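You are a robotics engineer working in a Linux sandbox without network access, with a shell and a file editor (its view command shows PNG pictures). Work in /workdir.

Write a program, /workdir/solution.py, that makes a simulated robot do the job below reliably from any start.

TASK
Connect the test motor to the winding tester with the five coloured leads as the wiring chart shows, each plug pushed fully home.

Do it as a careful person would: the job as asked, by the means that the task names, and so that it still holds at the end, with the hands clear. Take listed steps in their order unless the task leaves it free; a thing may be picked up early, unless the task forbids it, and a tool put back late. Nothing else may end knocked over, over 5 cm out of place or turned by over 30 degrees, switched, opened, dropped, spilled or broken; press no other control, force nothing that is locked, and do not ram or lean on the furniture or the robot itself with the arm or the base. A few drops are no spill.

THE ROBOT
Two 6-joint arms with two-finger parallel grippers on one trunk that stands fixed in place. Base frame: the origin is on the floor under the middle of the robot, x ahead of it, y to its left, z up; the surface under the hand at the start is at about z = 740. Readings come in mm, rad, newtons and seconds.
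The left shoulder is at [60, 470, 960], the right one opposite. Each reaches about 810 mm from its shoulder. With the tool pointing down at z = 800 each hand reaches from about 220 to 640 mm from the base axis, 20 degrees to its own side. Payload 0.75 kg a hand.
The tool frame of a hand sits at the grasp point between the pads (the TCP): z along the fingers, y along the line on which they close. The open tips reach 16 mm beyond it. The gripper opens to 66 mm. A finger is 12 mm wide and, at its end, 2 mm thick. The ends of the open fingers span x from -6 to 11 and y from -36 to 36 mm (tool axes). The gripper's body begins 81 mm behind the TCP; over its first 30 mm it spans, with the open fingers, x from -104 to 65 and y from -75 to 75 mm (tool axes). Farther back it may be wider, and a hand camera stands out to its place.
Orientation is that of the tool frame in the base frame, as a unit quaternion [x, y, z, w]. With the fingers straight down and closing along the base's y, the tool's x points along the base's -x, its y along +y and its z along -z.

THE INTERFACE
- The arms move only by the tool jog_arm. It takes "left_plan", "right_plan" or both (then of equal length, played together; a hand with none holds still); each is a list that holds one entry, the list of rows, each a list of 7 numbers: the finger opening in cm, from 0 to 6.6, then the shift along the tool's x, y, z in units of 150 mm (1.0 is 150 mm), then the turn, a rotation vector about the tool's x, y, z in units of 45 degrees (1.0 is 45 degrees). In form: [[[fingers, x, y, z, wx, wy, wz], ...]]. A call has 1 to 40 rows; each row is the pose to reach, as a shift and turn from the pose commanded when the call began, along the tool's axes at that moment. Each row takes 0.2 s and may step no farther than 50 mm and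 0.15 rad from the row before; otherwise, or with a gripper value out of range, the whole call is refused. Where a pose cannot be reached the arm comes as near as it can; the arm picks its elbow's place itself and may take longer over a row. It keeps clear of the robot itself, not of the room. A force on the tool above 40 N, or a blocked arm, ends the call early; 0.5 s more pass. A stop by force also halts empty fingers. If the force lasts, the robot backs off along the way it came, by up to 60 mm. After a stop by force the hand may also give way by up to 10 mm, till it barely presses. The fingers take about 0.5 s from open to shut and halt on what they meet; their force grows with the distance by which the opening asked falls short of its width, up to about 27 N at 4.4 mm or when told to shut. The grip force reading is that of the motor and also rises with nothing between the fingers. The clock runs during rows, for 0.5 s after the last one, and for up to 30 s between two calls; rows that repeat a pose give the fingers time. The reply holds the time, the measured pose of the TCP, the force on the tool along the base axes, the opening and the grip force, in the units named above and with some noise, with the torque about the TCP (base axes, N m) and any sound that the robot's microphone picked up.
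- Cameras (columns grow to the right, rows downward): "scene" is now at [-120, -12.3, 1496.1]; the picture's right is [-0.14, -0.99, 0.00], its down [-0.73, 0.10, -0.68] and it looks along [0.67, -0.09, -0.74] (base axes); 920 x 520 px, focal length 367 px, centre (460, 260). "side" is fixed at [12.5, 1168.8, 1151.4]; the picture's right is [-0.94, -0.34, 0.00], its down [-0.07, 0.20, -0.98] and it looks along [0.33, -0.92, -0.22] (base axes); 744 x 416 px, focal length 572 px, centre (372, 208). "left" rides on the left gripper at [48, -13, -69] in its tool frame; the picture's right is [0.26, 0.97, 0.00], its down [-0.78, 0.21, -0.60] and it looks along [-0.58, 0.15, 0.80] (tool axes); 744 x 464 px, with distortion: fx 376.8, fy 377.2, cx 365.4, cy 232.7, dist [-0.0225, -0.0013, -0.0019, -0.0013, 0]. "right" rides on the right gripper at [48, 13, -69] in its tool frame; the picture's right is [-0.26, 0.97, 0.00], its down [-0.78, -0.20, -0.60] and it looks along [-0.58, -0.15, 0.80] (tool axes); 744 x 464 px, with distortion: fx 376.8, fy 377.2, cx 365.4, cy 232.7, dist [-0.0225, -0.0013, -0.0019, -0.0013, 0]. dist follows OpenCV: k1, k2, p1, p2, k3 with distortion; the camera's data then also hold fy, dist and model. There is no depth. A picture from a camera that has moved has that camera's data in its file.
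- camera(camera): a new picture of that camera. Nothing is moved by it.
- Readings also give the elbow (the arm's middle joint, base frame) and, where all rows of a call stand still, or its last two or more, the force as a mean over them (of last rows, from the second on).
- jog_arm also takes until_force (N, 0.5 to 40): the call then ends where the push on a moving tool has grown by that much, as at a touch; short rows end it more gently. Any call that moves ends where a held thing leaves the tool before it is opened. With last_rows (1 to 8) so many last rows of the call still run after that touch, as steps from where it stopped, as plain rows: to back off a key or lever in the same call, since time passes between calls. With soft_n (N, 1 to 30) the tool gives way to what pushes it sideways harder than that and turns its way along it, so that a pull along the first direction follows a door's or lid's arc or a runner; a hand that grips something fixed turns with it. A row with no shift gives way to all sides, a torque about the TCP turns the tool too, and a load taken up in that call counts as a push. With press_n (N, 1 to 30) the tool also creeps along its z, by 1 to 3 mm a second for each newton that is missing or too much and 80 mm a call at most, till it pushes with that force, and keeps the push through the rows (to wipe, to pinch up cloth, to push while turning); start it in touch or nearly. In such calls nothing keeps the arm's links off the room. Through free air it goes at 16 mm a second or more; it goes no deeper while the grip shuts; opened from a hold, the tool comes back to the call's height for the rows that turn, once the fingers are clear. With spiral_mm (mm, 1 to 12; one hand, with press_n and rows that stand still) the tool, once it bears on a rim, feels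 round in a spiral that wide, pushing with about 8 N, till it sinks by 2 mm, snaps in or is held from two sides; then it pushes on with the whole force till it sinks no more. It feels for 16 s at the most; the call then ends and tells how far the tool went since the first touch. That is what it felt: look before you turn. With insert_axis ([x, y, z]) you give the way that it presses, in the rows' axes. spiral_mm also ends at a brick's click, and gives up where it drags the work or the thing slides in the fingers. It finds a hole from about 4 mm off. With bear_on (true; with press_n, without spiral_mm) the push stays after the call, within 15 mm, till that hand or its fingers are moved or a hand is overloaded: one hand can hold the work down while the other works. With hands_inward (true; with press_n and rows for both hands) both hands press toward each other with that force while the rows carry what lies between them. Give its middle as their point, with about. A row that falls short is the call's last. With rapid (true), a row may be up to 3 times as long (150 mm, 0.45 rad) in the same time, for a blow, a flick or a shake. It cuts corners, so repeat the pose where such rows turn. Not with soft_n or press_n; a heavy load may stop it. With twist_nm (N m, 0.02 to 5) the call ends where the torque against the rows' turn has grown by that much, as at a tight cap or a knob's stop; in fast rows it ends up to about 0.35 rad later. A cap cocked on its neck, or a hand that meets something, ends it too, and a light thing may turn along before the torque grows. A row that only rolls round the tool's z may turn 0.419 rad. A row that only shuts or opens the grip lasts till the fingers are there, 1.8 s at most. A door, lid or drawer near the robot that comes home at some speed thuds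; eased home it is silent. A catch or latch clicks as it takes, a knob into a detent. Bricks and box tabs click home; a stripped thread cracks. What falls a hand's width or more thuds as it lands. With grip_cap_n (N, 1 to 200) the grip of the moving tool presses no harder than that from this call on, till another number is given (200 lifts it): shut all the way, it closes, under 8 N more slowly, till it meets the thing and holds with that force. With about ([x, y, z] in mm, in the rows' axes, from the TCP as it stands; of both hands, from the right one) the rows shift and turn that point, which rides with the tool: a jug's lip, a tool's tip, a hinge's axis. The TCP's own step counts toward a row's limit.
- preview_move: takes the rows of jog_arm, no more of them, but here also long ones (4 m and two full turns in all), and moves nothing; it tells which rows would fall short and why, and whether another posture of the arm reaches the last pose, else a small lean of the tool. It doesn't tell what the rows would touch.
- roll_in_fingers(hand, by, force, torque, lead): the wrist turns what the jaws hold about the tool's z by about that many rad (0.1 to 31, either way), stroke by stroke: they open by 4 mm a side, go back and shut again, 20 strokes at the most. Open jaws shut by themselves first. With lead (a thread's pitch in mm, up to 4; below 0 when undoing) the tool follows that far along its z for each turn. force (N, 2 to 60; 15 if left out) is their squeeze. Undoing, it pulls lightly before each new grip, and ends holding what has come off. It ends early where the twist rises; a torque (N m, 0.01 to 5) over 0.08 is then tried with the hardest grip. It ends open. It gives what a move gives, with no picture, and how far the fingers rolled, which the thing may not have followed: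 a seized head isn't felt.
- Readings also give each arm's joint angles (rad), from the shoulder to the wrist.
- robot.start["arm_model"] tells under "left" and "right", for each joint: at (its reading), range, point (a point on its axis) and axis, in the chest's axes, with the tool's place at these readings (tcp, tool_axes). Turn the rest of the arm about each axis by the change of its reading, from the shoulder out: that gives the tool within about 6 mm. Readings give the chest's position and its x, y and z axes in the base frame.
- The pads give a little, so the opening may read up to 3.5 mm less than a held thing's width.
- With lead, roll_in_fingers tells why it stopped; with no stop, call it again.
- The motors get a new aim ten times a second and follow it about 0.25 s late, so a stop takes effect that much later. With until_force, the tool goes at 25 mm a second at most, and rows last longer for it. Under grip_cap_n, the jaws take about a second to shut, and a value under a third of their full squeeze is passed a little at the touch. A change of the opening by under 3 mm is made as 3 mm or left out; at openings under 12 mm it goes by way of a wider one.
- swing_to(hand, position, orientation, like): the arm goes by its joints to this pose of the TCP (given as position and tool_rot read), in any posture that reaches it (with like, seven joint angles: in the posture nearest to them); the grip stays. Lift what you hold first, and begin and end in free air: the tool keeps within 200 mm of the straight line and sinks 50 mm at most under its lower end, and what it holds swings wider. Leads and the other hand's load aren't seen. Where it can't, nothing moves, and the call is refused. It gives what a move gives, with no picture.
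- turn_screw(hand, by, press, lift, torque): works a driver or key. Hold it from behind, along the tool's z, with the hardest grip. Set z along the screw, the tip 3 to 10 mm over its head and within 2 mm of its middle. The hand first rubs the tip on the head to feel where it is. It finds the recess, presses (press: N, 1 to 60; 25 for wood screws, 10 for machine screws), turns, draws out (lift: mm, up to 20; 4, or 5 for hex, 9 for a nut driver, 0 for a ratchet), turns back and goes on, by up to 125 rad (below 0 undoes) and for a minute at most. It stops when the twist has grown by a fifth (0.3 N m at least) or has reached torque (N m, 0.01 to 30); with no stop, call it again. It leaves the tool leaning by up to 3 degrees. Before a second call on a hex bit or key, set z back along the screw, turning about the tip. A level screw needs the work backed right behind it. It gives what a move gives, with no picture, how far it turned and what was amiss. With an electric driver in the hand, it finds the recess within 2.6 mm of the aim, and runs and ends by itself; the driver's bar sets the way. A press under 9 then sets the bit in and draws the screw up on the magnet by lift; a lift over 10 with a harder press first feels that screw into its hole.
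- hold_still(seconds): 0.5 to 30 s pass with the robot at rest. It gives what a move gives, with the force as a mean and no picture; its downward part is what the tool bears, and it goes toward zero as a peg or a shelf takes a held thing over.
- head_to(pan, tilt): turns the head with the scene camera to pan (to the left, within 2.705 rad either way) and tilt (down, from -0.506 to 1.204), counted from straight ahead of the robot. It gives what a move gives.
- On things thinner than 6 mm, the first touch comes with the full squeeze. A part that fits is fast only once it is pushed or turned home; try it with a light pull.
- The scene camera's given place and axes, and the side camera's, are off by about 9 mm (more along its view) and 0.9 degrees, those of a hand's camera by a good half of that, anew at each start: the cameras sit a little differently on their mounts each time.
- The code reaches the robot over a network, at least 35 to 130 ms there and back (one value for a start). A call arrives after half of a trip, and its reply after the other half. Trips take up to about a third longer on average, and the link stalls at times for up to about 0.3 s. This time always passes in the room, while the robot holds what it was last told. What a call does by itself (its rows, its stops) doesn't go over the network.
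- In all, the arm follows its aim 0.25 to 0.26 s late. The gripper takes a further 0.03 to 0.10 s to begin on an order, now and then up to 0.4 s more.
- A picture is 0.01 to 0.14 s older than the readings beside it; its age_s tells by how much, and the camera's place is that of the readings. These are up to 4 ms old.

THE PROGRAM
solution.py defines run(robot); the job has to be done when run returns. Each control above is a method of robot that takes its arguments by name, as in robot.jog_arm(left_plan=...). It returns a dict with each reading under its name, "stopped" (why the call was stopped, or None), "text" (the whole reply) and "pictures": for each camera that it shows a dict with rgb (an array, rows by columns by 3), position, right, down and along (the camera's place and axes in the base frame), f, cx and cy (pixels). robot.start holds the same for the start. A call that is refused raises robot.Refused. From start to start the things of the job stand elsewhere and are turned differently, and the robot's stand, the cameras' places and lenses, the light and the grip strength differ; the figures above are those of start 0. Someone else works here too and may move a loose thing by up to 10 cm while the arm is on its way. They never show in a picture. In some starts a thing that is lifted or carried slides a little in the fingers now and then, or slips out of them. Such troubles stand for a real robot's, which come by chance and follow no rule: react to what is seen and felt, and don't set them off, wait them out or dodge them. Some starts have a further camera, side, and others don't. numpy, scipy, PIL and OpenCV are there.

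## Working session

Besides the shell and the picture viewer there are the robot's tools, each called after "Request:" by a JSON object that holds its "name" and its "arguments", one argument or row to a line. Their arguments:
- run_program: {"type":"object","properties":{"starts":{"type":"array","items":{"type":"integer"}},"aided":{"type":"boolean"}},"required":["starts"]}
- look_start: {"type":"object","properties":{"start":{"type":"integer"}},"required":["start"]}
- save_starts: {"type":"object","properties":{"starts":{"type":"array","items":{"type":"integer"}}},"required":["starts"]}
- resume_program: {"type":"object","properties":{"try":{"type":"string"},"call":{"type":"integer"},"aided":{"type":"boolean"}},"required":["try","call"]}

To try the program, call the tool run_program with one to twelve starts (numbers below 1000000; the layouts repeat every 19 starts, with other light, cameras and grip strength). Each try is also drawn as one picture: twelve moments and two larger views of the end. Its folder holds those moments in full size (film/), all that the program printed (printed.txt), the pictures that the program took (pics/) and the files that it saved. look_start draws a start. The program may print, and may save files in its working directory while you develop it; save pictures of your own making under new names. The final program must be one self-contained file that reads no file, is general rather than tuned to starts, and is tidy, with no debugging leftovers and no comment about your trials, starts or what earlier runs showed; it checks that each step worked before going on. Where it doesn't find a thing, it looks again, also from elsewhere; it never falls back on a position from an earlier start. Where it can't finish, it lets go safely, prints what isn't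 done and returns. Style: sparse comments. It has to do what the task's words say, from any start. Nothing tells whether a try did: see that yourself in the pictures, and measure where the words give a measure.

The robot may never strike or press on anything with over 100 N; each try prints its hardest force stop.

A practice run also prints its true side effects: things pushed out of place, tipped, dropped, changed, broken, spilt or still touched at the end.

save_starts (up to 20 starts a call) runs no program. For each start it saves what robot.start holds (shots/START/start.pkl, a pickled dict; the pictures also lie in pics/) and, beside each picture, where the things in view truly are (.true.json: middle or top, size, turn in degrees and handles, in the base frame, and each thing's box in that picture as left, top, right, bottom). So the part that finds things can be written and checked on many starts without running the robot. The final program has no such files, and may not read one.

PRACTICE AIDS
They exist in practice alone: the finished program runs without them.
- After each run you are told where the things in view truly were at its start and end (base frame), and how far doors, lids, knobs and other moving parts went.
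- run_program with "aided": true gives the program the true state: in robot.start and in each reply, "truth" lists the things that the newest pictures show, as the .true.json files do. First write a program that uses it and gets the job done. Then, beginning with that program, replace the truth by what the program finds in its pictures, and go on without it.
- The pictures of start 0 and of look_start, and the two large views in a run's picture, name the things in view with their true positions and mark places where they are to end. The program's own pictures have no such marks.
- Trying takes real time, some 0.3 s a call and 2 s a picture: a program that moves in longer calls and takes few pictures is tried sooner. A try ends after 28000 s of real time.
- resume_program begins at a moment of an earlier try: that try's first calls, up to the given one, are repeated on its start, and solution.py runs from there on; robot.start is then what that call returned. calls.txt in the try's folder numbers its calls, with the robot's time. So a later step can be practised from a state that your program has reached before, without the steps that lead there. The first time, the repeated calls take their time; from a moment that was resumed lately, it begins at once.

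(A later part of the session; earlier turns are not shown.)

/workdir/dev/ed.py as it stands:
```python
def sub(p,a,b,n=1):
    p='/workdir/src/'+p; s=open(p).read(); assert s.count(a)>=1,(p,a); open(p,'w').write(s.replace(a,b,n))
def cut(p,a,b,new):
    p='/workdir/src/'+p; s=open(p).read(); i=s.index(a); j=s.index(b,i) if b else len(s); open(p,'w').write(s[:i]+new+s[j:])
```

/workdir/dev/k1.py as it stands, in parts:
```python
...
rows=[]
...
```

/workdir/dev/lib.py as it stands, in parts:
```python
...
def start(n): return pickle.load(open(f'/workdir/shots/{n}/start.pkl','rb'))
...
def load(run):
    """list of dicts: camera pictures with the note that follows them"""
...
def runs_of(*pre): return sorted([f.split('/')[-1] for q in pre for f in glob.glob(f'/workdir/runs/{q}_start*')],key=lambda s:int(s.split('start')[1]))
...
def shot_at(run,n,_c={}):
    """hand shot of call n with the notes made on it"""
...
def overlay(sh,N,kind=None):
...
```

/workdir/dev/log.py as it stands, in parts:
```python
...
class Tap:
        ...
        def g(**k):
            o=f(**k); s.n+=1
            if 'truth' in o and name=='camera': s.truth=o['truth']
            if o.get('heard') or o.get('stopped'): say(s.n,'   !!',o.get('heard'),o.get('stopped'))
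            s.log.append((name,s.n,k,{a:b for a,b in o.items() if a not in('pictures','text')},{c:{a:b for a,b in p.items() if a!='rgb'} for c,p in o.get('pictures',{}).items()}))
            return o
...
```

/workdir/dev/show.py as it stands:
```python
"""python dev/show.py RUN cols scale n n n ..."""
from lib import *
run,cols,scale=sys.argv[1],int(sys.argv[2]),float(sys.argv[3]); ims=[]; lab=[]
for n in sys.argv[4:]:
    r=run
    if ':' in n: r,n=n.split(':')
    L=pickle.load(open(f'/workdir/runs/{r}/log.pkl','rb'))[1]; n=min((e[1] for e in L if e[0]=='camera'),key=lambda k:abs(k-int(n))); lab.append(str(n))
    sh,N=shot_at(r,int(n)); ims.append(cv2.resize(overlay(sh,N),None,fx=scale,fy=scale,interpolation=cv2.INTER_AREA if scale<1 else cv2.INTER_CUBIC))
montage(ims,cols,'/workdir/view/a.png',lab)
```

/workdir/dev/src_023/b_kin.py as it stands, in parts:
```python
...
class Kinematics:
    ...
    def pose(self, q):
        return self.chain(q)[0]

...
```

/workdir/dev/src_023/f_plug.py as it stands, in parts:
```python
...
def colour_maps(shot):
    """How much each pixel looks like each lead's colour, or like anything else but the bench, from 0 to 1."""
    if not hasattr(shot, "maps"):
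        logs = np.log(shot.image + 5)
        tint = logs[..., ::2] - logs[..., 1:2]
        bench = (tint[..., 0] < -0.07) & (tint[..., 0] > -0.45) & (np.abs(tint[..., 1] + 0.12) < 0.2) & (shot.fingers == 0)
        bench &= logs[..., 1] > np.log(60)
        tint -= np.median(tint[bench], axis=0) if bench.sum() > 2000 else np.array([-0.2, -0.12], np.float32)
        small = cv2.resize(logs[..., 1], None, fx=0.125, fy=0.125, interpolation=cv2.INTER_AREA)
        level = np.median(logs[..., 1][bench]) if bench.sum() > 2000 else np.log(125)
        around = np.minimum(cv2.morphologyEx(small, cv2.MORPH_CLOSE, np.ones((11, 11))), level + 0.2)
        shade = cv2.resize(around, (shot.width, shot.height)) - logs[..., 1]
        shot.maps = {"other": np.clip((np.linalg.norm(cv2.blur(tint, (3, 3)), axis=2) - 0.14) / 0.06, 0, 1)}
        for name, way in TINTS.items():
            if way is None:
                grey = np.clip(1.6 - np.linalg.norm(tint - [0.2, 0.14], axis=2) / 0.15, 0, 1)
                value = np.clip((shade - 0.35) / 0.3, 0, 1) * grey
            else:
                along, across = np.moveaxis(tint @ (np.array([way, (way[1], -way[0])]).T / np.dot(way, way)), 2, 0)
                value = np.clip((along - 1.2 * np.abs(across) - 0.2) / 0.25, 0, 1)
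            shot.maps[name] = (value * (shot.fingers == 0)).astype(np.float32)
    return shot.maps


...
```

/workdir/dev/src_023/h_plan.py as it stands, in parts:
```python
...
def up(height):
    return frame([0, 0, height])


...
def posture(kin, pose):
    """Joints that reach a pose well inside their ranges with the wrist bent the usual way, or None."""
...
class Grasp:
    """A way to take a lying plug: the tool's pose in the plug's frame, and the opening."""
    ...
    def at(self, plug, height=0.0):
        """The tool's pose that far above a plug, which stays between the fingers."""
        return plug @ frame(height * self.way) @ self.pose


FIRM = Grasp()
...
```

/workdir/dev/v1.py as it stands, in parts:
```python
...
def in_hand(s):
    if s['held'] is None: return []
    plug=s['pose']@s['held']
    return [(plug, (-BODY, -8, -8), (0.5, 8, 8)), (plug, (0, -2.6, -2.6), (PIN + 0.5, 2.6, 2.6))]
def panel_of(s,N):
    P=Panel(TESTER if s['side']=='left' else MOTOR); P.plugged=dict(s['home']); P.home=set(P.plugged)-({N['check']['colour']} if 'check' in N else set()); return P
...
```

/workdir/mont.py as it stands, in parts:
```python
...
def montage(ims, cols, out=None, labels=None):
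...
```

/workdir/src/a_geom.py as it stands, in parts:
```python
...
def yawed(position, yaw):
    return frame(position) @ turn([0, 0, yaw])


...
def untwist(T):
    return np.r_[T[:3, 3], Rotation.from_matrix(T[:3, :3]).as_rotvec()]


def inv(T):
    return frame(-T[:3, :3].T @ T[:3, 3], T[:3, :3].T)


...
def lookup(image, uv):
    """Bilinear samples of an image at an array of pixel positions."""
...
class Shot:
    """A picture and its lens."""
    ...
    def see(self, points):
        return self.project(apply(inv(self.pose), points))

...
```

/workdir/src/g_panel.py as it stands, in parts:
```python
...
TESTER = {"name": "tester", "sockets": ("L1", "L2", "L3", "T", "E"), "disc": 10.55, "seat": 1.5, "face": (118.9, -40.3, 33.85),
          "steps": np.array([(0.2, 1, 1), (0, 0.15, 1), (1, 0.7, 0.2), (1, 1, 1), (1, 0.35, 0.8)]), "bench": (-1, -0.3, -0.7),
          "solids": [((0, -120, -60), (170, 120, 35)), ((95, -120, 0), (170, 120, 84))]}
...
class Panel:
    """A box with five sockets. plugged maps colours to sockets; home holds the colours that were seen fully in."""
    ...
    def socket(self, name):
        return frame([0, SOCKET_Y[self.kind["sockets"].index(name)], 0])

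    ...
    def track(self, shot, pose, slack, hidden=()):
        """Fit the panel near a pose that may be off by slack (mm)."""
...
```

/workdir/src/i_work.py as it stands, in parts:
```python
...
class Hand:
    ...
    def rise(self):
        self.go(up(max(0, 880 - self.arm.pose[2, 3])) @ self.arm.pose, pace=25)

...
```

```bash
cd /workdir/dev && python - <<'E'
from ed import *
cut('f_plug.py','        small = cv2.resize(logs','        shade = ','''        level = np.median(logs[..., 1][bench]) if bench.sum() > 2000 else np.log(125)
        small = cv2.resize(np.where(shot.fingers, np.float32(level), logs[..., 1]), None, fx=0.125, fy=0.125, interpolation=cv2.INTER_AREA)
        around = np.minimum(cv2.morphologyEx(small, cv2.MORPH_CLOSE, np.ones((17, 17))), level + 0.2)
''')
E
python k1.py | head -8; cat > p2.py <<'E'
def probe(robot,hands,N):
    h=hands[0]; A=h.arm; h.rise()
    def ok(T):
        qs=[posture(A.kin,up(110)@T),posture(A.kin,T)]
        if any(q is None for q in qs): return None
        back=inv(A.kin.pose(A.aim)); rows=[]
        for q in [*np.linspace(A.aim,qs[0],5)[1:],qs[1]]:
            x=untwist(back@A.kin.pose(q)); rows.append([3.6,*(x[:3]/150).tolist(),*(x[3:]/(np.pi/4)).tolist()])
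        return 'short' not in robot.preview_move(left_plan=[rows])['text']
    t=time.time()
    for lean,roll in((32,0),(8,0),(8,14),(8,-14),(8,27),(8,-27)):
        out=[]
        for y,yaw in((260,90),(260,114),(260,60),(260,30),(400,90),(400,60),(150,90)):
            lo,hi=190,318
            for _ in range(4):
                x=(lo+hi)/2; r=ok(Grasp(24,0,np.radians(lean),np.radians(roll)).at(yawed([x,y,747],np.radians(yaw))))
                if r: hi=x
                else: lo=x
            out.append(int(hi))
        print(lean,roll,out)
    print(time.time()-t)
E
cd .. && python dev/res.py 024_start2 522 dev/p2.py
```

```text
32 30  0.71 0.78 [-0.22 -0.1 ] [0.15 0.12] 104 0.77 0.79
32 526  0.88 0.83 [-0.22 -0.13] [0.15 0.1 ] 150 0.78 0.68
34 133  0.82 0.83 [-0.17 -0.13] [0.15 0.11] 114 0.76 0.65
32 28  0.69 0.84 [-0.22 -0.1 ] [0.15 0.12] 105 0.79 0.78
42 34 MISS 0.64 0.85 [-0.22 -0.1 ] [0.15 0.12] 93 0.79 0.8
44 556  0.82 0.85 [-0.18 -0.14] [0.15 0.11] 105 0.67 0.55
46 521  0.6 0.85 [-0.17 -0.14] [0.15 0.12] 89 0.69 0.44
44 544 MISS 0.72 0.87 [-0.18 -0.14] [0.15 0.12] 94 0.67 0.6
state of call 522
```

Request:
{"name": "resume_program", "arguments": {
  "try": "024_start2",
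  "call": 522
}}

```text
start 2: the program ran to its end; ended at 536 s after 154 calls; force stops 0; side effects: none; picture: runs/026_start2/film.png
truly, at the start (base frame, mm): red test lead middle [362.0, 147.0, 743.0]; red plug middle [343.0, 467.0, 747.0], turned 3.0 degrees; red plug middle [382.0, -173.0, 747.0], turned 3.0 degrees; yellow test lead middle [257.0, -1.0, 743.0]; yellow plug middle [257.0, 320.0, 747.0], turned 0.0 degrees; yellow plug middle [257.0, -321.0, 747.0], turned 0.0 degrees; blue test lead middle [437.0, 100.0, 743.0]; blue plug middle [429.0, 420.0, 747.0], turned 1.0 degrees; blue plug middle [445.0, -220.0, 747.0], turned 1.0 degrees; black test lead middle [483.0, 5.0, 743.0]; black plug middle [500.0, 325.0, 747.0], turned -3.0 degrees; black plug middle [466.0, -315.0, 747.0], turned -3.0 degrees; green test lead middle [317.0, 110.0, 743.0]; green plug middle [306.0, 430.0, 747.0], turned 2.0 degrees; green plug middle [329.0, -210.0, 747.0], turned 2.0 degrees; winding tester middle [637.0, 184.0, 802.0], turned -85.0 degrees
truly, at the end (base frame, mm): red test lead middle [381.0, 92.0, 756.0]; red plug middle [531.0, 255.0, 782.0], turned -85.0 degrees; red plug middle [530.0, -92.0, 782.0], turned 83.0 degrees; yellow test lead middle [255.0, -1.0, 743.0]; yellow plug middle [257.0, 320.0, 747.0], turned -5.0 degrees; yellow plug middle [257.0, -321.0, 747.0], turned 0.0 degrees; blue test lead middle [381.0, 16.0, 755.0]; blue plug middle [538.0, 176.0, 782.0], turned -85.0 degrees; blue plug middle [520.0, -171.0, 782.0], turned 83.0 degrees; black test lead middle [422.0, -30.0, 747.0]; black plug middle [483.0, 250.0, 747.0], turned -22.0 degrees; black plug middle [521.0, -135.0, 747.0], turned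 -169.0 degrees; green test lead middle [351.0, 100.0, 752.0]; green plug middle [302.0, 409.0, 747.0], turned 3.0 degrees; green plug middle [525.0, -131.0, 782.0], turned 83.0 degrees; spacer sleeve middle [295.0, 555.0, 750.0], turned -90.0 degrees
32 0 [254, 230, 294, 318, 254, 294, 254]
8 0 [254, 246, 270, 254, 254, 270, 254]
8 14 [222, 214, 238, 278, 222, 238, 222]
8 -14 [278, 262, 294, 318, 278, 318, 278]
8 27 [206, 198, 222, 278, 206, 222, 206]
8 -27 [302, 286, 310, 318, 302, 318, 302]
12.502737760543823
```

```bash
cd /workdir/dev && awk '$1>=322 && $1<=384' ../runs/024_start2/notes.txt | awk '{ if ($3=="feel") f=$0; else if ($3=="aim") {sub(/^[0-9]+ l feel green/,"",f); print $0, "|", f} else print}' | cut -c1-140 | head -44; python - <<'E'
from lib import *
ims=[];lab=[]
L=pickle.load(open(f'/workdir/runs/024_start2/log.pkl','rb'))[1]
for n in (334,338,342,346,366,372):
    n=min((e[1] for e in L if e[0]=='camera'),key=lambda k:abs(k-n)); sh,N=shot_at('024_start2',n); ims.append(cv2.resize(overlay(sh,N)[0:260,260:520],None,fx=1.7,fy=1.7,interpolation=cv2.INTER_CUBIC)); lab.append(str(n))
montage(ims,3,'/workdir/view/a.png',lab)
E
```

```text
324 l view 0.83/194 roll 0.00 panel [546. 168. 782.] 6
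326 l aim 0.89/68 [-19.7  -2.7  42.3] E |  0.84/92 [ 0.2 -0.1 -0.6] [-2.  2. -0.] gap 14.4
328 l aim 1.00/27 [-11.4  -1.7  -0.5] E |  0.78/85 [ 0.1 -0.1 -0.6] [-2.  1. -0.] gap 14.4
330 l aim 1.00/43 [-6.7  1.1  1.1] E |  0.82/89 [ 0.1 -0.1 -0.6] [-2.  1. -0.] gap 14.4
332 l aim 1.00/52 [-3.3 -0.6 -0.3] E |  0.82/89 [ 0.1 -0.1 -0.5] [-2.  1. -0.] gap 14.4
333 l press force 0.00 lag 14.23 F [-3.  4.  2.]
334 l aim 0.96/55 [-2.1 -0.1 -0.7] E |  0.79/86 [ 0.1 -0.  -0.5] [-2.  1. -0.] gap 14.4
335 l press force 0.00 lag 14.39 F [-5.  3.  2.]
336 l aim 0.96/54 [-1.7 -0.8 -0.8] E |  0.78/85 [ 0.1 -0.1 -0.6] [-2.  1. -0.] gap 14.4
337 l press force 1.50 lag 17.46 F [-6.  2.  2.]
338 l aim 0.96/54 [-1.7 -1.  -0.9] E |  0.78/85 [ 0.1 -0.  -0.6] [-2.  1. -0.] gap 14.4
339 l press force 3.00 lag 22.85 F [-5.  1.  1.]
340 l aim 1.00/53 [-1.7 -2.1 -2.5] E |  0.78/85 [ 0.1 -0.  -0.6] [-2.  1. -0.] gap 14.4
343 l aim 1.00/28 [-9.2 -0.8 -1.7] E |  0.81/88 [ 0.1 -0.  -0.5] [-2.  1. -0.] gap 14.4
345 l aim 1.00/42 [-7.4  0.3 -0.8] E |  0.82/89 [ 0.1 -0.  -0.5] [-2.  1. -0.] gap 14.4
347 l aim 1.00/48 [-4.2 -0.9 -0.1] E |  0.82/89 [ 0.1 -0.  -0.4] [-2.  0. -0.] gap 14.4
348 l press force 0.00 lag 13.89 F [-2.  2.  1.]
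349 l aim 0.96/54 [-2.4  0.9 -0.3] E |  0.81/88 [ 0.1  0.  -0.4] [-2.  0. -0.] gap 14.4
350 l press force 0.00 lag 14.28 F [-4.  3.  1.]
351 l aim 0.96/55 [-1.8  0.1 -0.7] E |  0.80/87 [ 0.1 -0.  -0.5] [-2.  1. -0.] gap 14.4
352 l press force 1.50 lag 17.47 F [-7.  4.  1.]
353 l aim 0.96/55 [-1.7  0.  -0.8] E |  0.81/88 [ 0.1 -0.  -0.6] [-2.  1. -0.] gap 14.4
354 l press force 3.00 lag 23.41 F [-6.  2.  2.]
355 l aim 1.00/53 [-1.5 -1.2 -3.3] E |  0.79/86 [ 0.1 -0.  -0.6] [-2.  1. -0.] gap 14.4
358 l aim 1.00/27 [-10.8  -0.5  -0.1] E |  0.80/87 [ 0.2 -0.  -0.5] [-2.  1. -0.] gap 14.4
360 l aim 1.00/45 [-6.3  0.3  1.7] E |  0.81/88 [ 0.1  0.  -0.5] [-2.  1.  0.] gap 14.4
362 l aim 0.95/56 [-2.4  1.4  1.7] E |  0.82/89 [ 0.1  0.  -0.4] [-2.  0.  0.] gap 14.4
364 l aim 1.00/28 [-9.7  0.3 -0. ] E |  0.79/86 [ 0.1  0.  -0.4] [-2.  1.  0.] gap 14.4
366 l aim 1.00/45 [-6.8  0.1  1.5] E |  0.81/88 [ 0.1  0.  -0.4] [-2.  1.  0.] gap 14.4
368 l aim 0.98/56 [-3.3  0.3  2. ] E |  0.84/92 [ 0.1  0.  -0.4] [-2.  0.  0.] gap 14.4
369 l press force 0.00 lag 14.18 F [-4.  3.  1.]
370 l aim 0.96/55 [-1.9 -0.6  1. ] E |  0.82/89 [ 0.1  0.  -0.4] [-2.  0.  0.] gap 14.4
371 l press force 0.00 lag 15.25 F [-4.  4.  1.]
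372 l aim 0.97/56 [-1.7 -2.1  0.3] E |  0.83/91 [ 0.1  0.  -0.4] [-2.  0.  0.] gap 14.4
373 l press force 1.50 lag 17.98 F [-5.  2.  2.]
374 l aim 0.96/55 [-1.7 -2.2  0.2] E |  0.80/87 [ 0.1  0.  -0.4] [-2.  0.  0.] gap 14.4
375 l press force 3.00 lag 23.24 F [-5.  1.  1.]
376 l aim 0.98/53 [-1.7 -2.1 -1.6] E |  0.82/89 [ 0.1  0.  -0.5] [-2.  1.  0.] gap 14.4
379 l aim 1.00/28 [-10.9   0.5   1.3] E |  0.82/89 [ 0.1  0.  -0.4] [-2.  1.  0.] gap 14.4
381 l aim 1.00/42 [-6.2  0.  -1.4] E |  0.80/87 [ 0.1  0.  -0.5] [-2.  1.  0.] gap 14.4
383 l aim 1.00/51 [-2.9  0.5 -1.5] E |  0.76/83 [ 0.1  0.  -0.5] [-2.  1.  0.] gap 14.4
384 l press force 0.00 lag 14.33 F [-5.  4.  1.]
```

View /workdir/view/a.png

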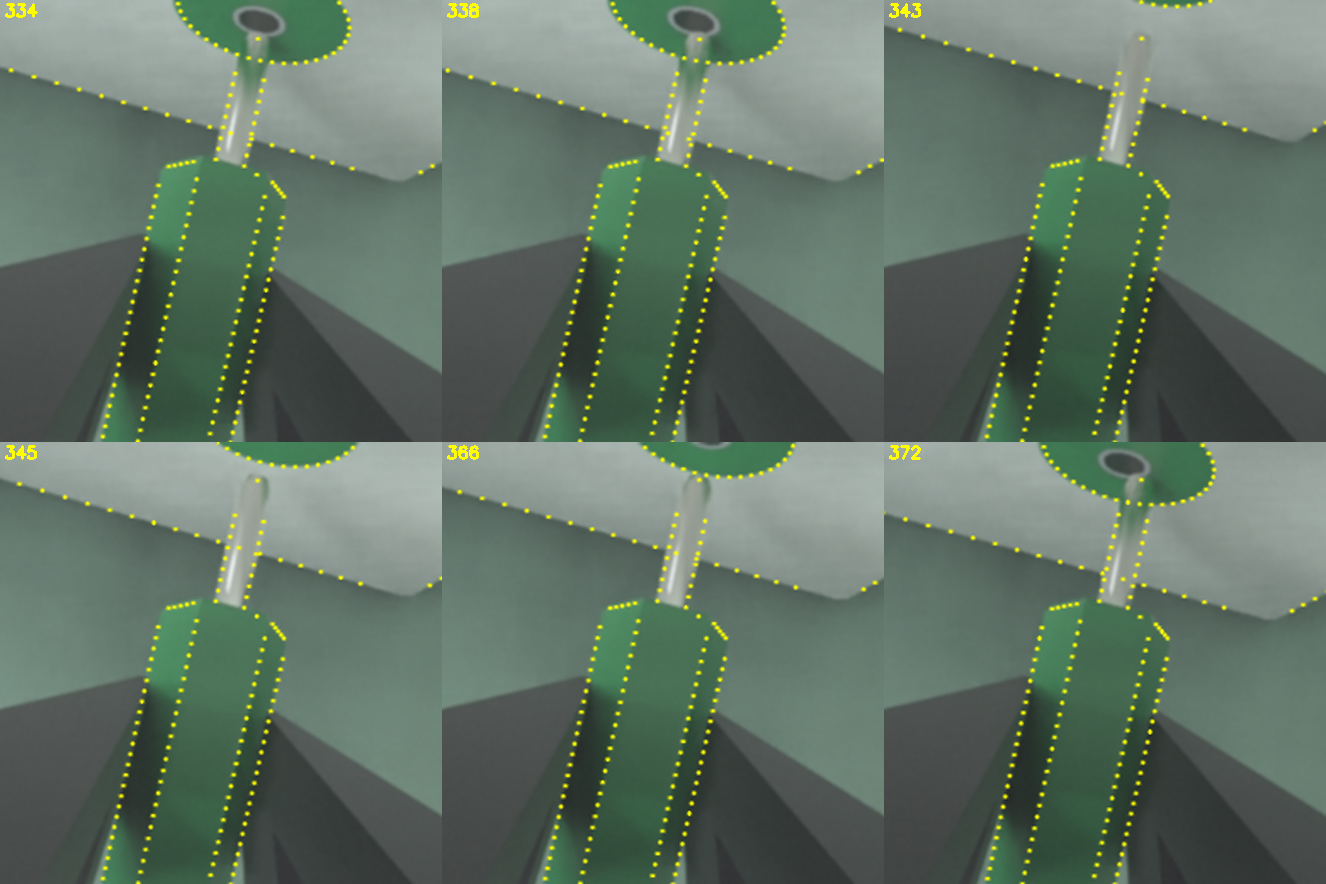

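```bash
cd /workdir/dev && cat > b1.py <<'E'
from lib import *
for pre in sys.argv[1:]:
  for run in runs_of(pre):
    st,L=pickle.load(open(f'/workdir/runs/{run}/log.pkl','rb')); cur=None; res={'left':[],'right':[]}
    def flush():
        if cur and cur['tips']:
            T=np.array(cur['tips']); inn=T[(T[:,0]>2.5)&(T[:,0]<12)]; stall=[round(b[0],1) for a,b in zip(T,T[1:]) if b[0]<2.5 and abs(b[0]-a[0])<0.25 and b[0]>-3]
            res[cur['side']].append('%s %s%s'%(cur['name'],'(%.1f %.1f)'%tuple(np.median(inn[:,1:],0)) if len(inn) else '-',' stall%.1f'%np.median(stall) if len(stall)>1 else ''))
    for e in L:
        if e[0]!='note': continue
        if e[2]=='job': flush(); cur=dict(name=e[3]['name'],side=e[3]['side'],tips=[])
        if e[2]=='aim': cur['tips'].append(e[3]['tip'])
    flush()
    for s in res: print(run[1:3],run[9:],s[0],' '.join(res[s]))
E
python b1.py 023 024
```

```text
23 0 l T (-0.0 -0.4) L3 (0.1 0.1) L1 (-0.1 -0.9) E (-0.2 -1.6) L2 (-0.2 -1.1)
23 0 r PTC (-0.1 0.5) W (-0.0 0.2) U (0.1 -0.7) stall1.3 PE (-0.1 0.6) V (0.0 -0.1) stall0.6
23 1 l T (0.0 -0.3) L3 (-0.0 -0.2) L1 (-0.1 -1.6) E (0.0 -0.1) L2 (0.2 1.0)
23 1 r PTC (1.1 -5.4) stall0.1 U (0.1 -0.5) PE (-0.1 -0.2) V (0.0 -0.1) W (0.0 -0.9)
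23 2 l T (-0.0 -0.3) L3 (-0.0 -0.1) L1 (-0.0 -0.3) E (-0.1 -0.7) L2 (-0.0 -0.7)
23 2 r PTC (0.4 0.3) W (0.6 -3.6) PE (0.0 0.3) stall0.2 V (0.0 -0.7) U (0.1 -0.5)
23 4 l T (0.1 0.3) L3 (0.0 0.2) L1 (-0.0 -0.1) E (-0.2 -0.8) L2 (0.0 0.0)
23 4 r W (0.1 -0.7) U (0.2 -1.0) PE (0.0 0.4) V (0.0 -0.2)
24 2 l L3 (-0.1 -0.3) L1 (-0.0 -0.3) E - stall-1.7
24 2 r W (0.1 0.3) stall-0.5 U (0.1 -0.3) PE (0.3 -1.0) stall-0.3 V (0.0 0.2)
24 4 l T (0.2 0.1) L3 (0.1 0.8) stall0.5 L1 (0.0 -0.3) E (0.1 -1.9) L2 (-0.2 -1.0)
24 4 r W (0.0 -0.5) U (0.1 -1.6) PE (0.0 -0.2) V (-0.1 0.6) stall-0.2 PTC (-0.1 1.1)
24 6 l L1 (-0.0 -0.7) E (-0.1 -0.1) stall-1.0 L3 (0.0 -0.4)
24 6 r W (0.0 -0.7) U (0.1 -1.2) PE (0.0 0.2) PTC (-0.2 -0.3)
24 9 l L3 (-0.0 -0.8) L1 (0.2 -1.9) E (-0.0 -0.2) L2 (0.2 -2.1) T (0.3 -3.3)
24 9 r PTC (-0.1 0.5) W (-0.0 0.2) U (0.0 -0.4) PE (-0.0 0.2) V (-0.0 0.0) stall0.1
```

```bash
cd /workdir/dev && python - <<'E'
from lib import *
for run,side,lo,hi in(('024_start2','left',64,340),('024_start9','left',500,620)):
  st,L=pickle.load(open(f'/workdir/runs/{run}/log.pkl','rb')); k=0
  for e in L:
    if e[0]=='note' and e[3]['side']==side and lo<=e[1]<=hi:
        s=e[3]
        if e[2]=='view' and s['held'] is not None: ref=s['pose']@s['mount']@s['fit']['pose']; k=0; print('job at',e[1])
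        if e[2]=='aim' and k<5:
            k+=1; S=Panel(TESTER).socket(s['name']); d=untwist(inv(ref@S)@s['panel']@S); H=untwist(FIRM.pose@s['held'])
            print(' ',s['name'],'tip',s['tip'].round(1),'socket vs far view',d[:3].round(1),np.degrees(d[3:]).round(1),s['fit']['count'],'held',H[:3].round(1),np.degrees(H[3:]).round(1))
E
```

```text
job at 81
  L3 tip [-19.9  -1.1  43.1] socket vs far view [-0.2  4.   1.1] [0.1 0.1 0.3] 163 held [ 1.   0.2 -0.5] [-1.7  1.6  0.5]
  L3 tip [-11.4  -0.7  -0.8] socket vs far view [-0.3  5.8  0.7] [-0.1  0.2  0.2] 83 held [ 1.   0.2 -0.6] [-1.7  1.6  0.5]
  L3 tip [-5.9 -0.5  0.2] socket vs far view [-0.1  5.4  0.9] [-0.1  0.2  0.2] 116 held [ 1.   0.2 -0.5] [-1.6  1.5  0.5]
  L3 tip [-1.6 -0.7  0.2] socket vs far view [-0.   5.6  1. ] [0.  0.1 0.2] 127 held [ 1.   0.2 -0.4] [-1.6  1.5  0.4]
  L3 tip [-0.4  0.4  0.1] socket vs far view [0.1 5.5 1.4] [0.  0.1 0.2] 132 held [ 0.9  0.2 -0.2] [-1.7  0.9  0.4]
job at 230
  L1 tip [-20.6  -5.   45.1] socket vs far view [0.5 3.5 1. ] [-0.1  0.   0.2] 155 held [1.4 0.2 0.4] [-4.6  0.7  0.2]
  L1 tip [-11.2  -1.2  -0.5] socket vs far view [0.  5.3 0.9] [-0.1  0.2  0.2] 59 held [1.4 0.2 0.5] [-4.7  0.7  0.2]
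  L1 tip [-6.6 -0.9 -1.1] socket vs far view [0.  5.4 0.9] [0.  0.2 0.1] 73 held [1.4 0.2 0.5] [-4.7  0.7  0.2]
  L1 tip [-3.6  1.3 -1.3] socket vs far view [0.3 5.4 1.2] [-0.   0.2  0.1] 94 held [1.4 0.1 0.6] [-4.7  0.7  0.2]
  L1 tip [-1.1 -0.5 -0.6] socket vs far view [0.3 5.3 1. ] [-0.1  0.2  0.2] 100 held [1.4 0.1 0.5] [-4.7  0.7  0.2]
job at 324
  E tip [-19.7  -2.7  42.3] socket vs far view [0.2 3.5 1.2] [0.7 0.1 0.3] 68 held [ 0.2 -0.1 -0.6] [-1.9  1.8 -0.4]
  E tip [-11.4  -1.7  -0.5] socket vs far view [0.9 5.6 1.3] [0.2 0.7 0.4] 27 held [ 0.1 -0.1 -0.6] [-2.1  1.4 -0.4]
  E tip [-6.7  1.1  1.1] socket vs far view [ 1.8  4.7 -0.2] [0.2 0.4 0.3] 43 held [ 0.1 -0.1 -0.6] [-2.2  1.2 -0.3]
  E tip [-3.3 -0.6 -0.3] socket vs far view [ 1.7  4.9 -0.4] [0.1 0.4 0.3] 52 held [ 0.1 -0.1 -0.5] [-2.2  0.7 -0.2]
  E tip [-2.1 -0.1 -0.7] socket vs far view [ 1.9  4.8 -0.6] [0.1 0.4 0.3] 55 held [ 0.1 -0.  -0.5] [-2.2  0.7 -0.2]
job at 552
  T tip [-21.7  -1.9  44.8] socket vs far view [ 0.2 -0.7  0.8] [-0.1 -0.  -0.1] 157 held [ 1.5 -0.2 -1.1] [ 3.8  1.5 -0.1]
  T tip [-10.    1.6   0.5] socket vs far view [ 0.1 -1.   1.6] [ 0.1 -0.   0.2] 88 held [ 1.6 -0.2 -1.2] [3.6 1.2 0. ]
  T tip [-7.9  1.4  0.1] socket vs far view [ 0.2 -1.1  1.5] [ 0.2 -0.1  0.1] 94 held [ 1.6 -0.2 -1. ] [3.6 0.5 0.2]
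  T tip [-5.4  1.  -1.1] socket vs far view [ 0.1 -1.2  1.7] [ 0.1 -0.1 -0. ] 100 held [ 1.6 -0.2 -1.1] [3.9 0.7 0.2]
  T tip [-3.1  0.1 -1.3] socket vs far view [ 0.5 -1.1  1.4] [ 0. -0. -0.] 101 held [ 1.6 -0.2 -1.1] [3.7 0.5 0.2]
```

```bash
cd /workdir/dev && cat > b2.py <<'E'
from v1 import *
out={}
for run in runs_of('023')[:2]+runs_of('023')[3:]+runs_of('024'):
  st,L=pickle.load(open(f'/workdir/runs/{run}/log.pkl','rb')); k=9
  for e in L:
    if e[0]!='note' or e[1]>620: continue
    s=e[3]
    if e[2]=='view' and s['held'] is not None: k=0
    if e[2]=='aim':
        k+=1
        if k==1: ref=s['panel']
        if k==4:
            sh,N=shot_at(run,e[1]); P=panel_of(s,{}); S=P.socket(s['name']); rows=P.rows; r=[]
            disc=rows[:,9]==1; bot=rows[:,9]==0.4
            for keep in(rows[:,9]>0,disc|bot,disc):
                P.rows=rows[keep]; f=P.track(sh,s['panel'],3,in_hand(s)); d=untwist(inv(ref@S)@sh.pose@f.pose@S); r+=[d[0],d[2]]
            out.setdefault(s['name'],[]).append(r)
np.set_printoptions(precision=1,suppress=True)
for n,v in out.items(): print(n,len(v),'mean',np.mean(v,0),'sd',np.std(v,0))
print(np.array(out['E']))
E
python b2.py
```

```text
T 5 mean [0.8 0.6 0.8 0.6 0.8 0.6] sd [1.4 0.9 1.4 0.9 1.4 0.9]
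PTC 5 mean [0.7 0.2 0.7 0.2 0.7 0.2] sd [1.5 0.7 1.6 0.7 1.6 0.7]
L3 7 mean [0.7 0.6 0.7 0.6 0.7 0.6] sd [1.1 0.8 1.1 0.8 1.1 0.8]
W 6 mean [0.8 0.1 0.8 0.2 0.8 0.2] sd [1.4 1.1 1.4 1.1 1.4 1.1]
L1 7 mean [0.6 0.3 0.5 0.5 0.5 0.4] sd [1.  0.5 1.  0.5 1.  0.5]
U 7 mean [0.3 0.1 0.3 0.  0.3 0. ] sd [1.  0.9 1.  0.9 1.  0.9]
E 7 mean [ 0.9 -0.2  0.6  0.5  0.6  0.4] sd [0.9 0.9 0.9 0.6 0.9 0.6]
PE 7 mean [ 0.5 -0.3  0.5 -0.3  0.5 -0.3] sd [1.3 1.  1.3 1.  1.3 1. ]
L2 5 mean [0.6 0.2 0.6 0.2 0.5 0.2] sd [1.2 0.7 1.2 0.7 1.1 0.7]
V 6 mean [ 0.3 -1.1  0.2 -0.9  0.2 -0.9] sd [0.9 0.4 0.9 0.5 0.9 0.5]
[[-0.9 -0.9 -1.  -0.6 -1.  -0.6]
 [ 1.5  0.5  1.2  1.   1.2  0.9]
 [ 1.6  0.   1.4  0.4  1.4  0.3]
 [ 1.5 -1.7  0.7 -0.2  0.8 -0.4]
 [ 1.8  1.   1.7  1.2  1.7  1.2]
 [ 1.1 -0.7  0.4  0.7  0.4  0.6]
 [ 0.   0.7 -0.1  1.  -0.1  0.8]]
```

```bash
cd /workdir/dev && ls ../runs/024_start2/film; python - <<'E'
from lib import *
fs=sorted(glob.glob('/workdir/runs/024_start2/film/*'))[2:8]
ims=[cv2.imread(f)[90:270,170:530] for f in fs]
montage([cv2.resize(i,None,fx=1.25,fy=1.25,interpolation=cv2.INTER_CUBIC) for i in ims],3,'/workdir/view/a.png',[f.split('/')[-1][3:-4] for f in fs])
E
grep -E " job " ../runs/024_start2/notes.txt | head -9 | while read n r; do echo -n "$n $r $(sed -n ${n}p ../runs/024_start2/calls.txt | cut -d' ' -f2); "; done
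```

```text
00_0s.png
01_39s.png
02_75s.png
03_123s.png
04_192s.png
05_296s.png
06_407s.png
07_559s.png
08_695s.png
09_857s.png
10_974s.png
11_1001s.png
26 l job black T set() 35.7; 38 r job black PTC set() 58.7; 64 l job blue L3 set() 86.9; 109 r job blue W set() 135.2; 213 l job red L1 set() 228.9; 260 r job red U set() 275.6; 307 l job green E set() 326.4; 442 r job green PE set() 443.5; 517 l job yellow L2 set() 516.7; 
```

View /workdir/view/a.png

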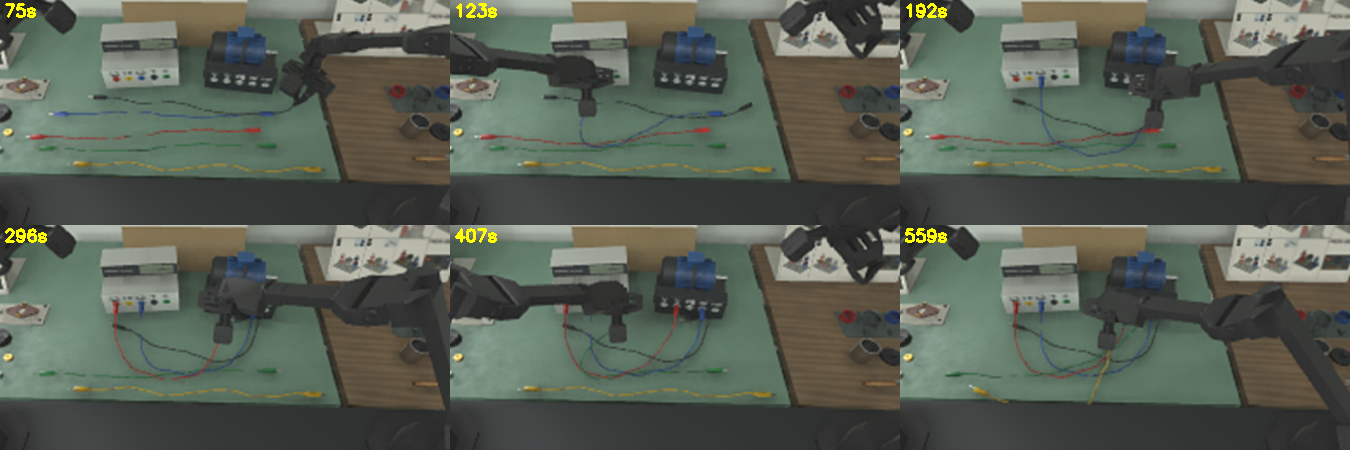

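```bash
cd /workdir/dev && python - <<'E'
from lib import *
ims=[];lab=[]
for n in (3,4,6,7,9,10,11,12,14,17,18,8):
    sh=Shot(start(n)['pictures']['scene']); g=np.mgrid[560:190:-1,520:-480:-1].transpose(1,2,0).astype(float)
    im=lookup(sh.image,sh.see(np.dstack([g,np.full(g.shape[:2],744.)])))
    ims.append(cv2.resize(np.ascontiguousarray((255*(np.clip(im[...,::-1],0,255)/255)**.8).astype(np.uint8)),None,fx=.46,fy=.56,interpolation=cv2.INTER_AREA)); lab.append(str(n))
montage(ims,3,'/workdir/view/a.png',lab)
E
```

```text
(no output)
```

View /workdir/view/a.png

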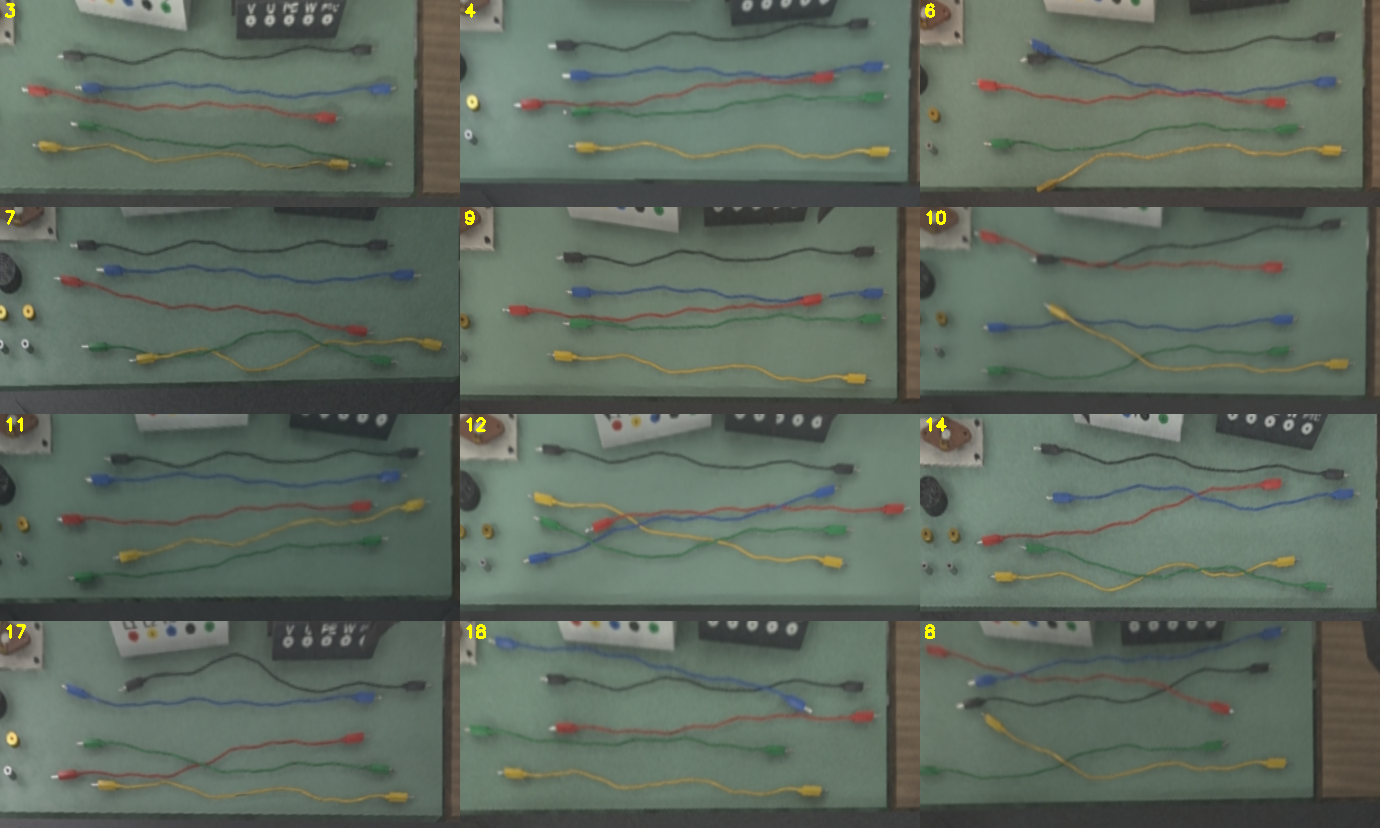

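```bash
cd /workdir/dev; awk '($1>=443 && $1<=472)||($1>=628 && $1<=641)' ../runs/024_start6/notes.txt | cut -c1-120; python show.py 024_start6 4 0.46 443 448 455 464 469 472 633 641
```

```text
443 l sight blue score 1.00 plug [484. 291. 749.] 68 0.80/118
443 l ground [16.5 22. ] gap_to 0.00
443 l shift plug [484. 287. 747.] 77 place [438. 275. 747.] 50 grasp [-13.  -2.  10.] 0
446 l sight blue score 0.99 plug [484. 287. 747.] 77 0.76/111
448 l sight blue score 0.99 plug [484. 282. 749.] 77 0.73/105
450 l down [-1.   0.8  6.5] F [ 1. -1.  1.]
451 l down [0.4 2.1 0.4] F [-4.  1.  1.]
454 l feel blue 0.67/68 [-4.9  0.1 10.2] [  1. -46.   1.] gap 14.6
456 l down [-0.7  0.9  5.8] F [ 0.  0. -0.]
457 l down [-0.6  1.3  1.4] F [-4. -0.  2.]
458 l down [-0.3  1.4  0.2] F [-3.  2.  4.]
463 l sight blue score 0.68 plug [438. 275. 749.] 51 0.42/53
464 l down [-0.1  1.2  4.8] F [-2.  2.  2.]
465 l down [-1.   0.4  2.1] F [-3.  2.  0.]
466 l down [-1.2  0.3  0.2] F [-4.  2.  3.]
469 l feel blue 0.83/87 [-9.   0.1  0.2] [ 1. -2.  1.] gap 14.6
472 l view 0.85/279 roll 0.00 panel [538. 151. 777.] -5
472 l feel blue 0.92/98 [-9.1  0.1  0.1] [ 1. -1.  1.] gap 14.6
472 l trouble the blue plug has slid in the fingers
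628 l sight black score 0.74 plug [442. 218. 747.] 102 0.54/80
628 l ground [ 9.5 22. ] gap_to 0.00
628 l shift plug [452. 210. 751.] 96 place [413. 216. 751.] 90 grasp [-17.  -2.  14.] 0
631 l sight black score 0.57 plug [452. 210. 751.] 96 0.53/78
633 l sight black score 0.43 plug [453. 210. 747.] 96 0.64/94
635 l down [ 1.1 -0.7  7.1] F [-3.  3.  2.]
636 l down [ 1.2 -2.1  3.5] F [0. 0. 4.]
637 l down [ 1.6 -1.9  1.3] F [0. 2. 6.]
638 l down [ 1.6 -2.1  1. ] F [-1.  2.  6.]
641 l lost black
641 l trouble the black plug is not in the fingers
```

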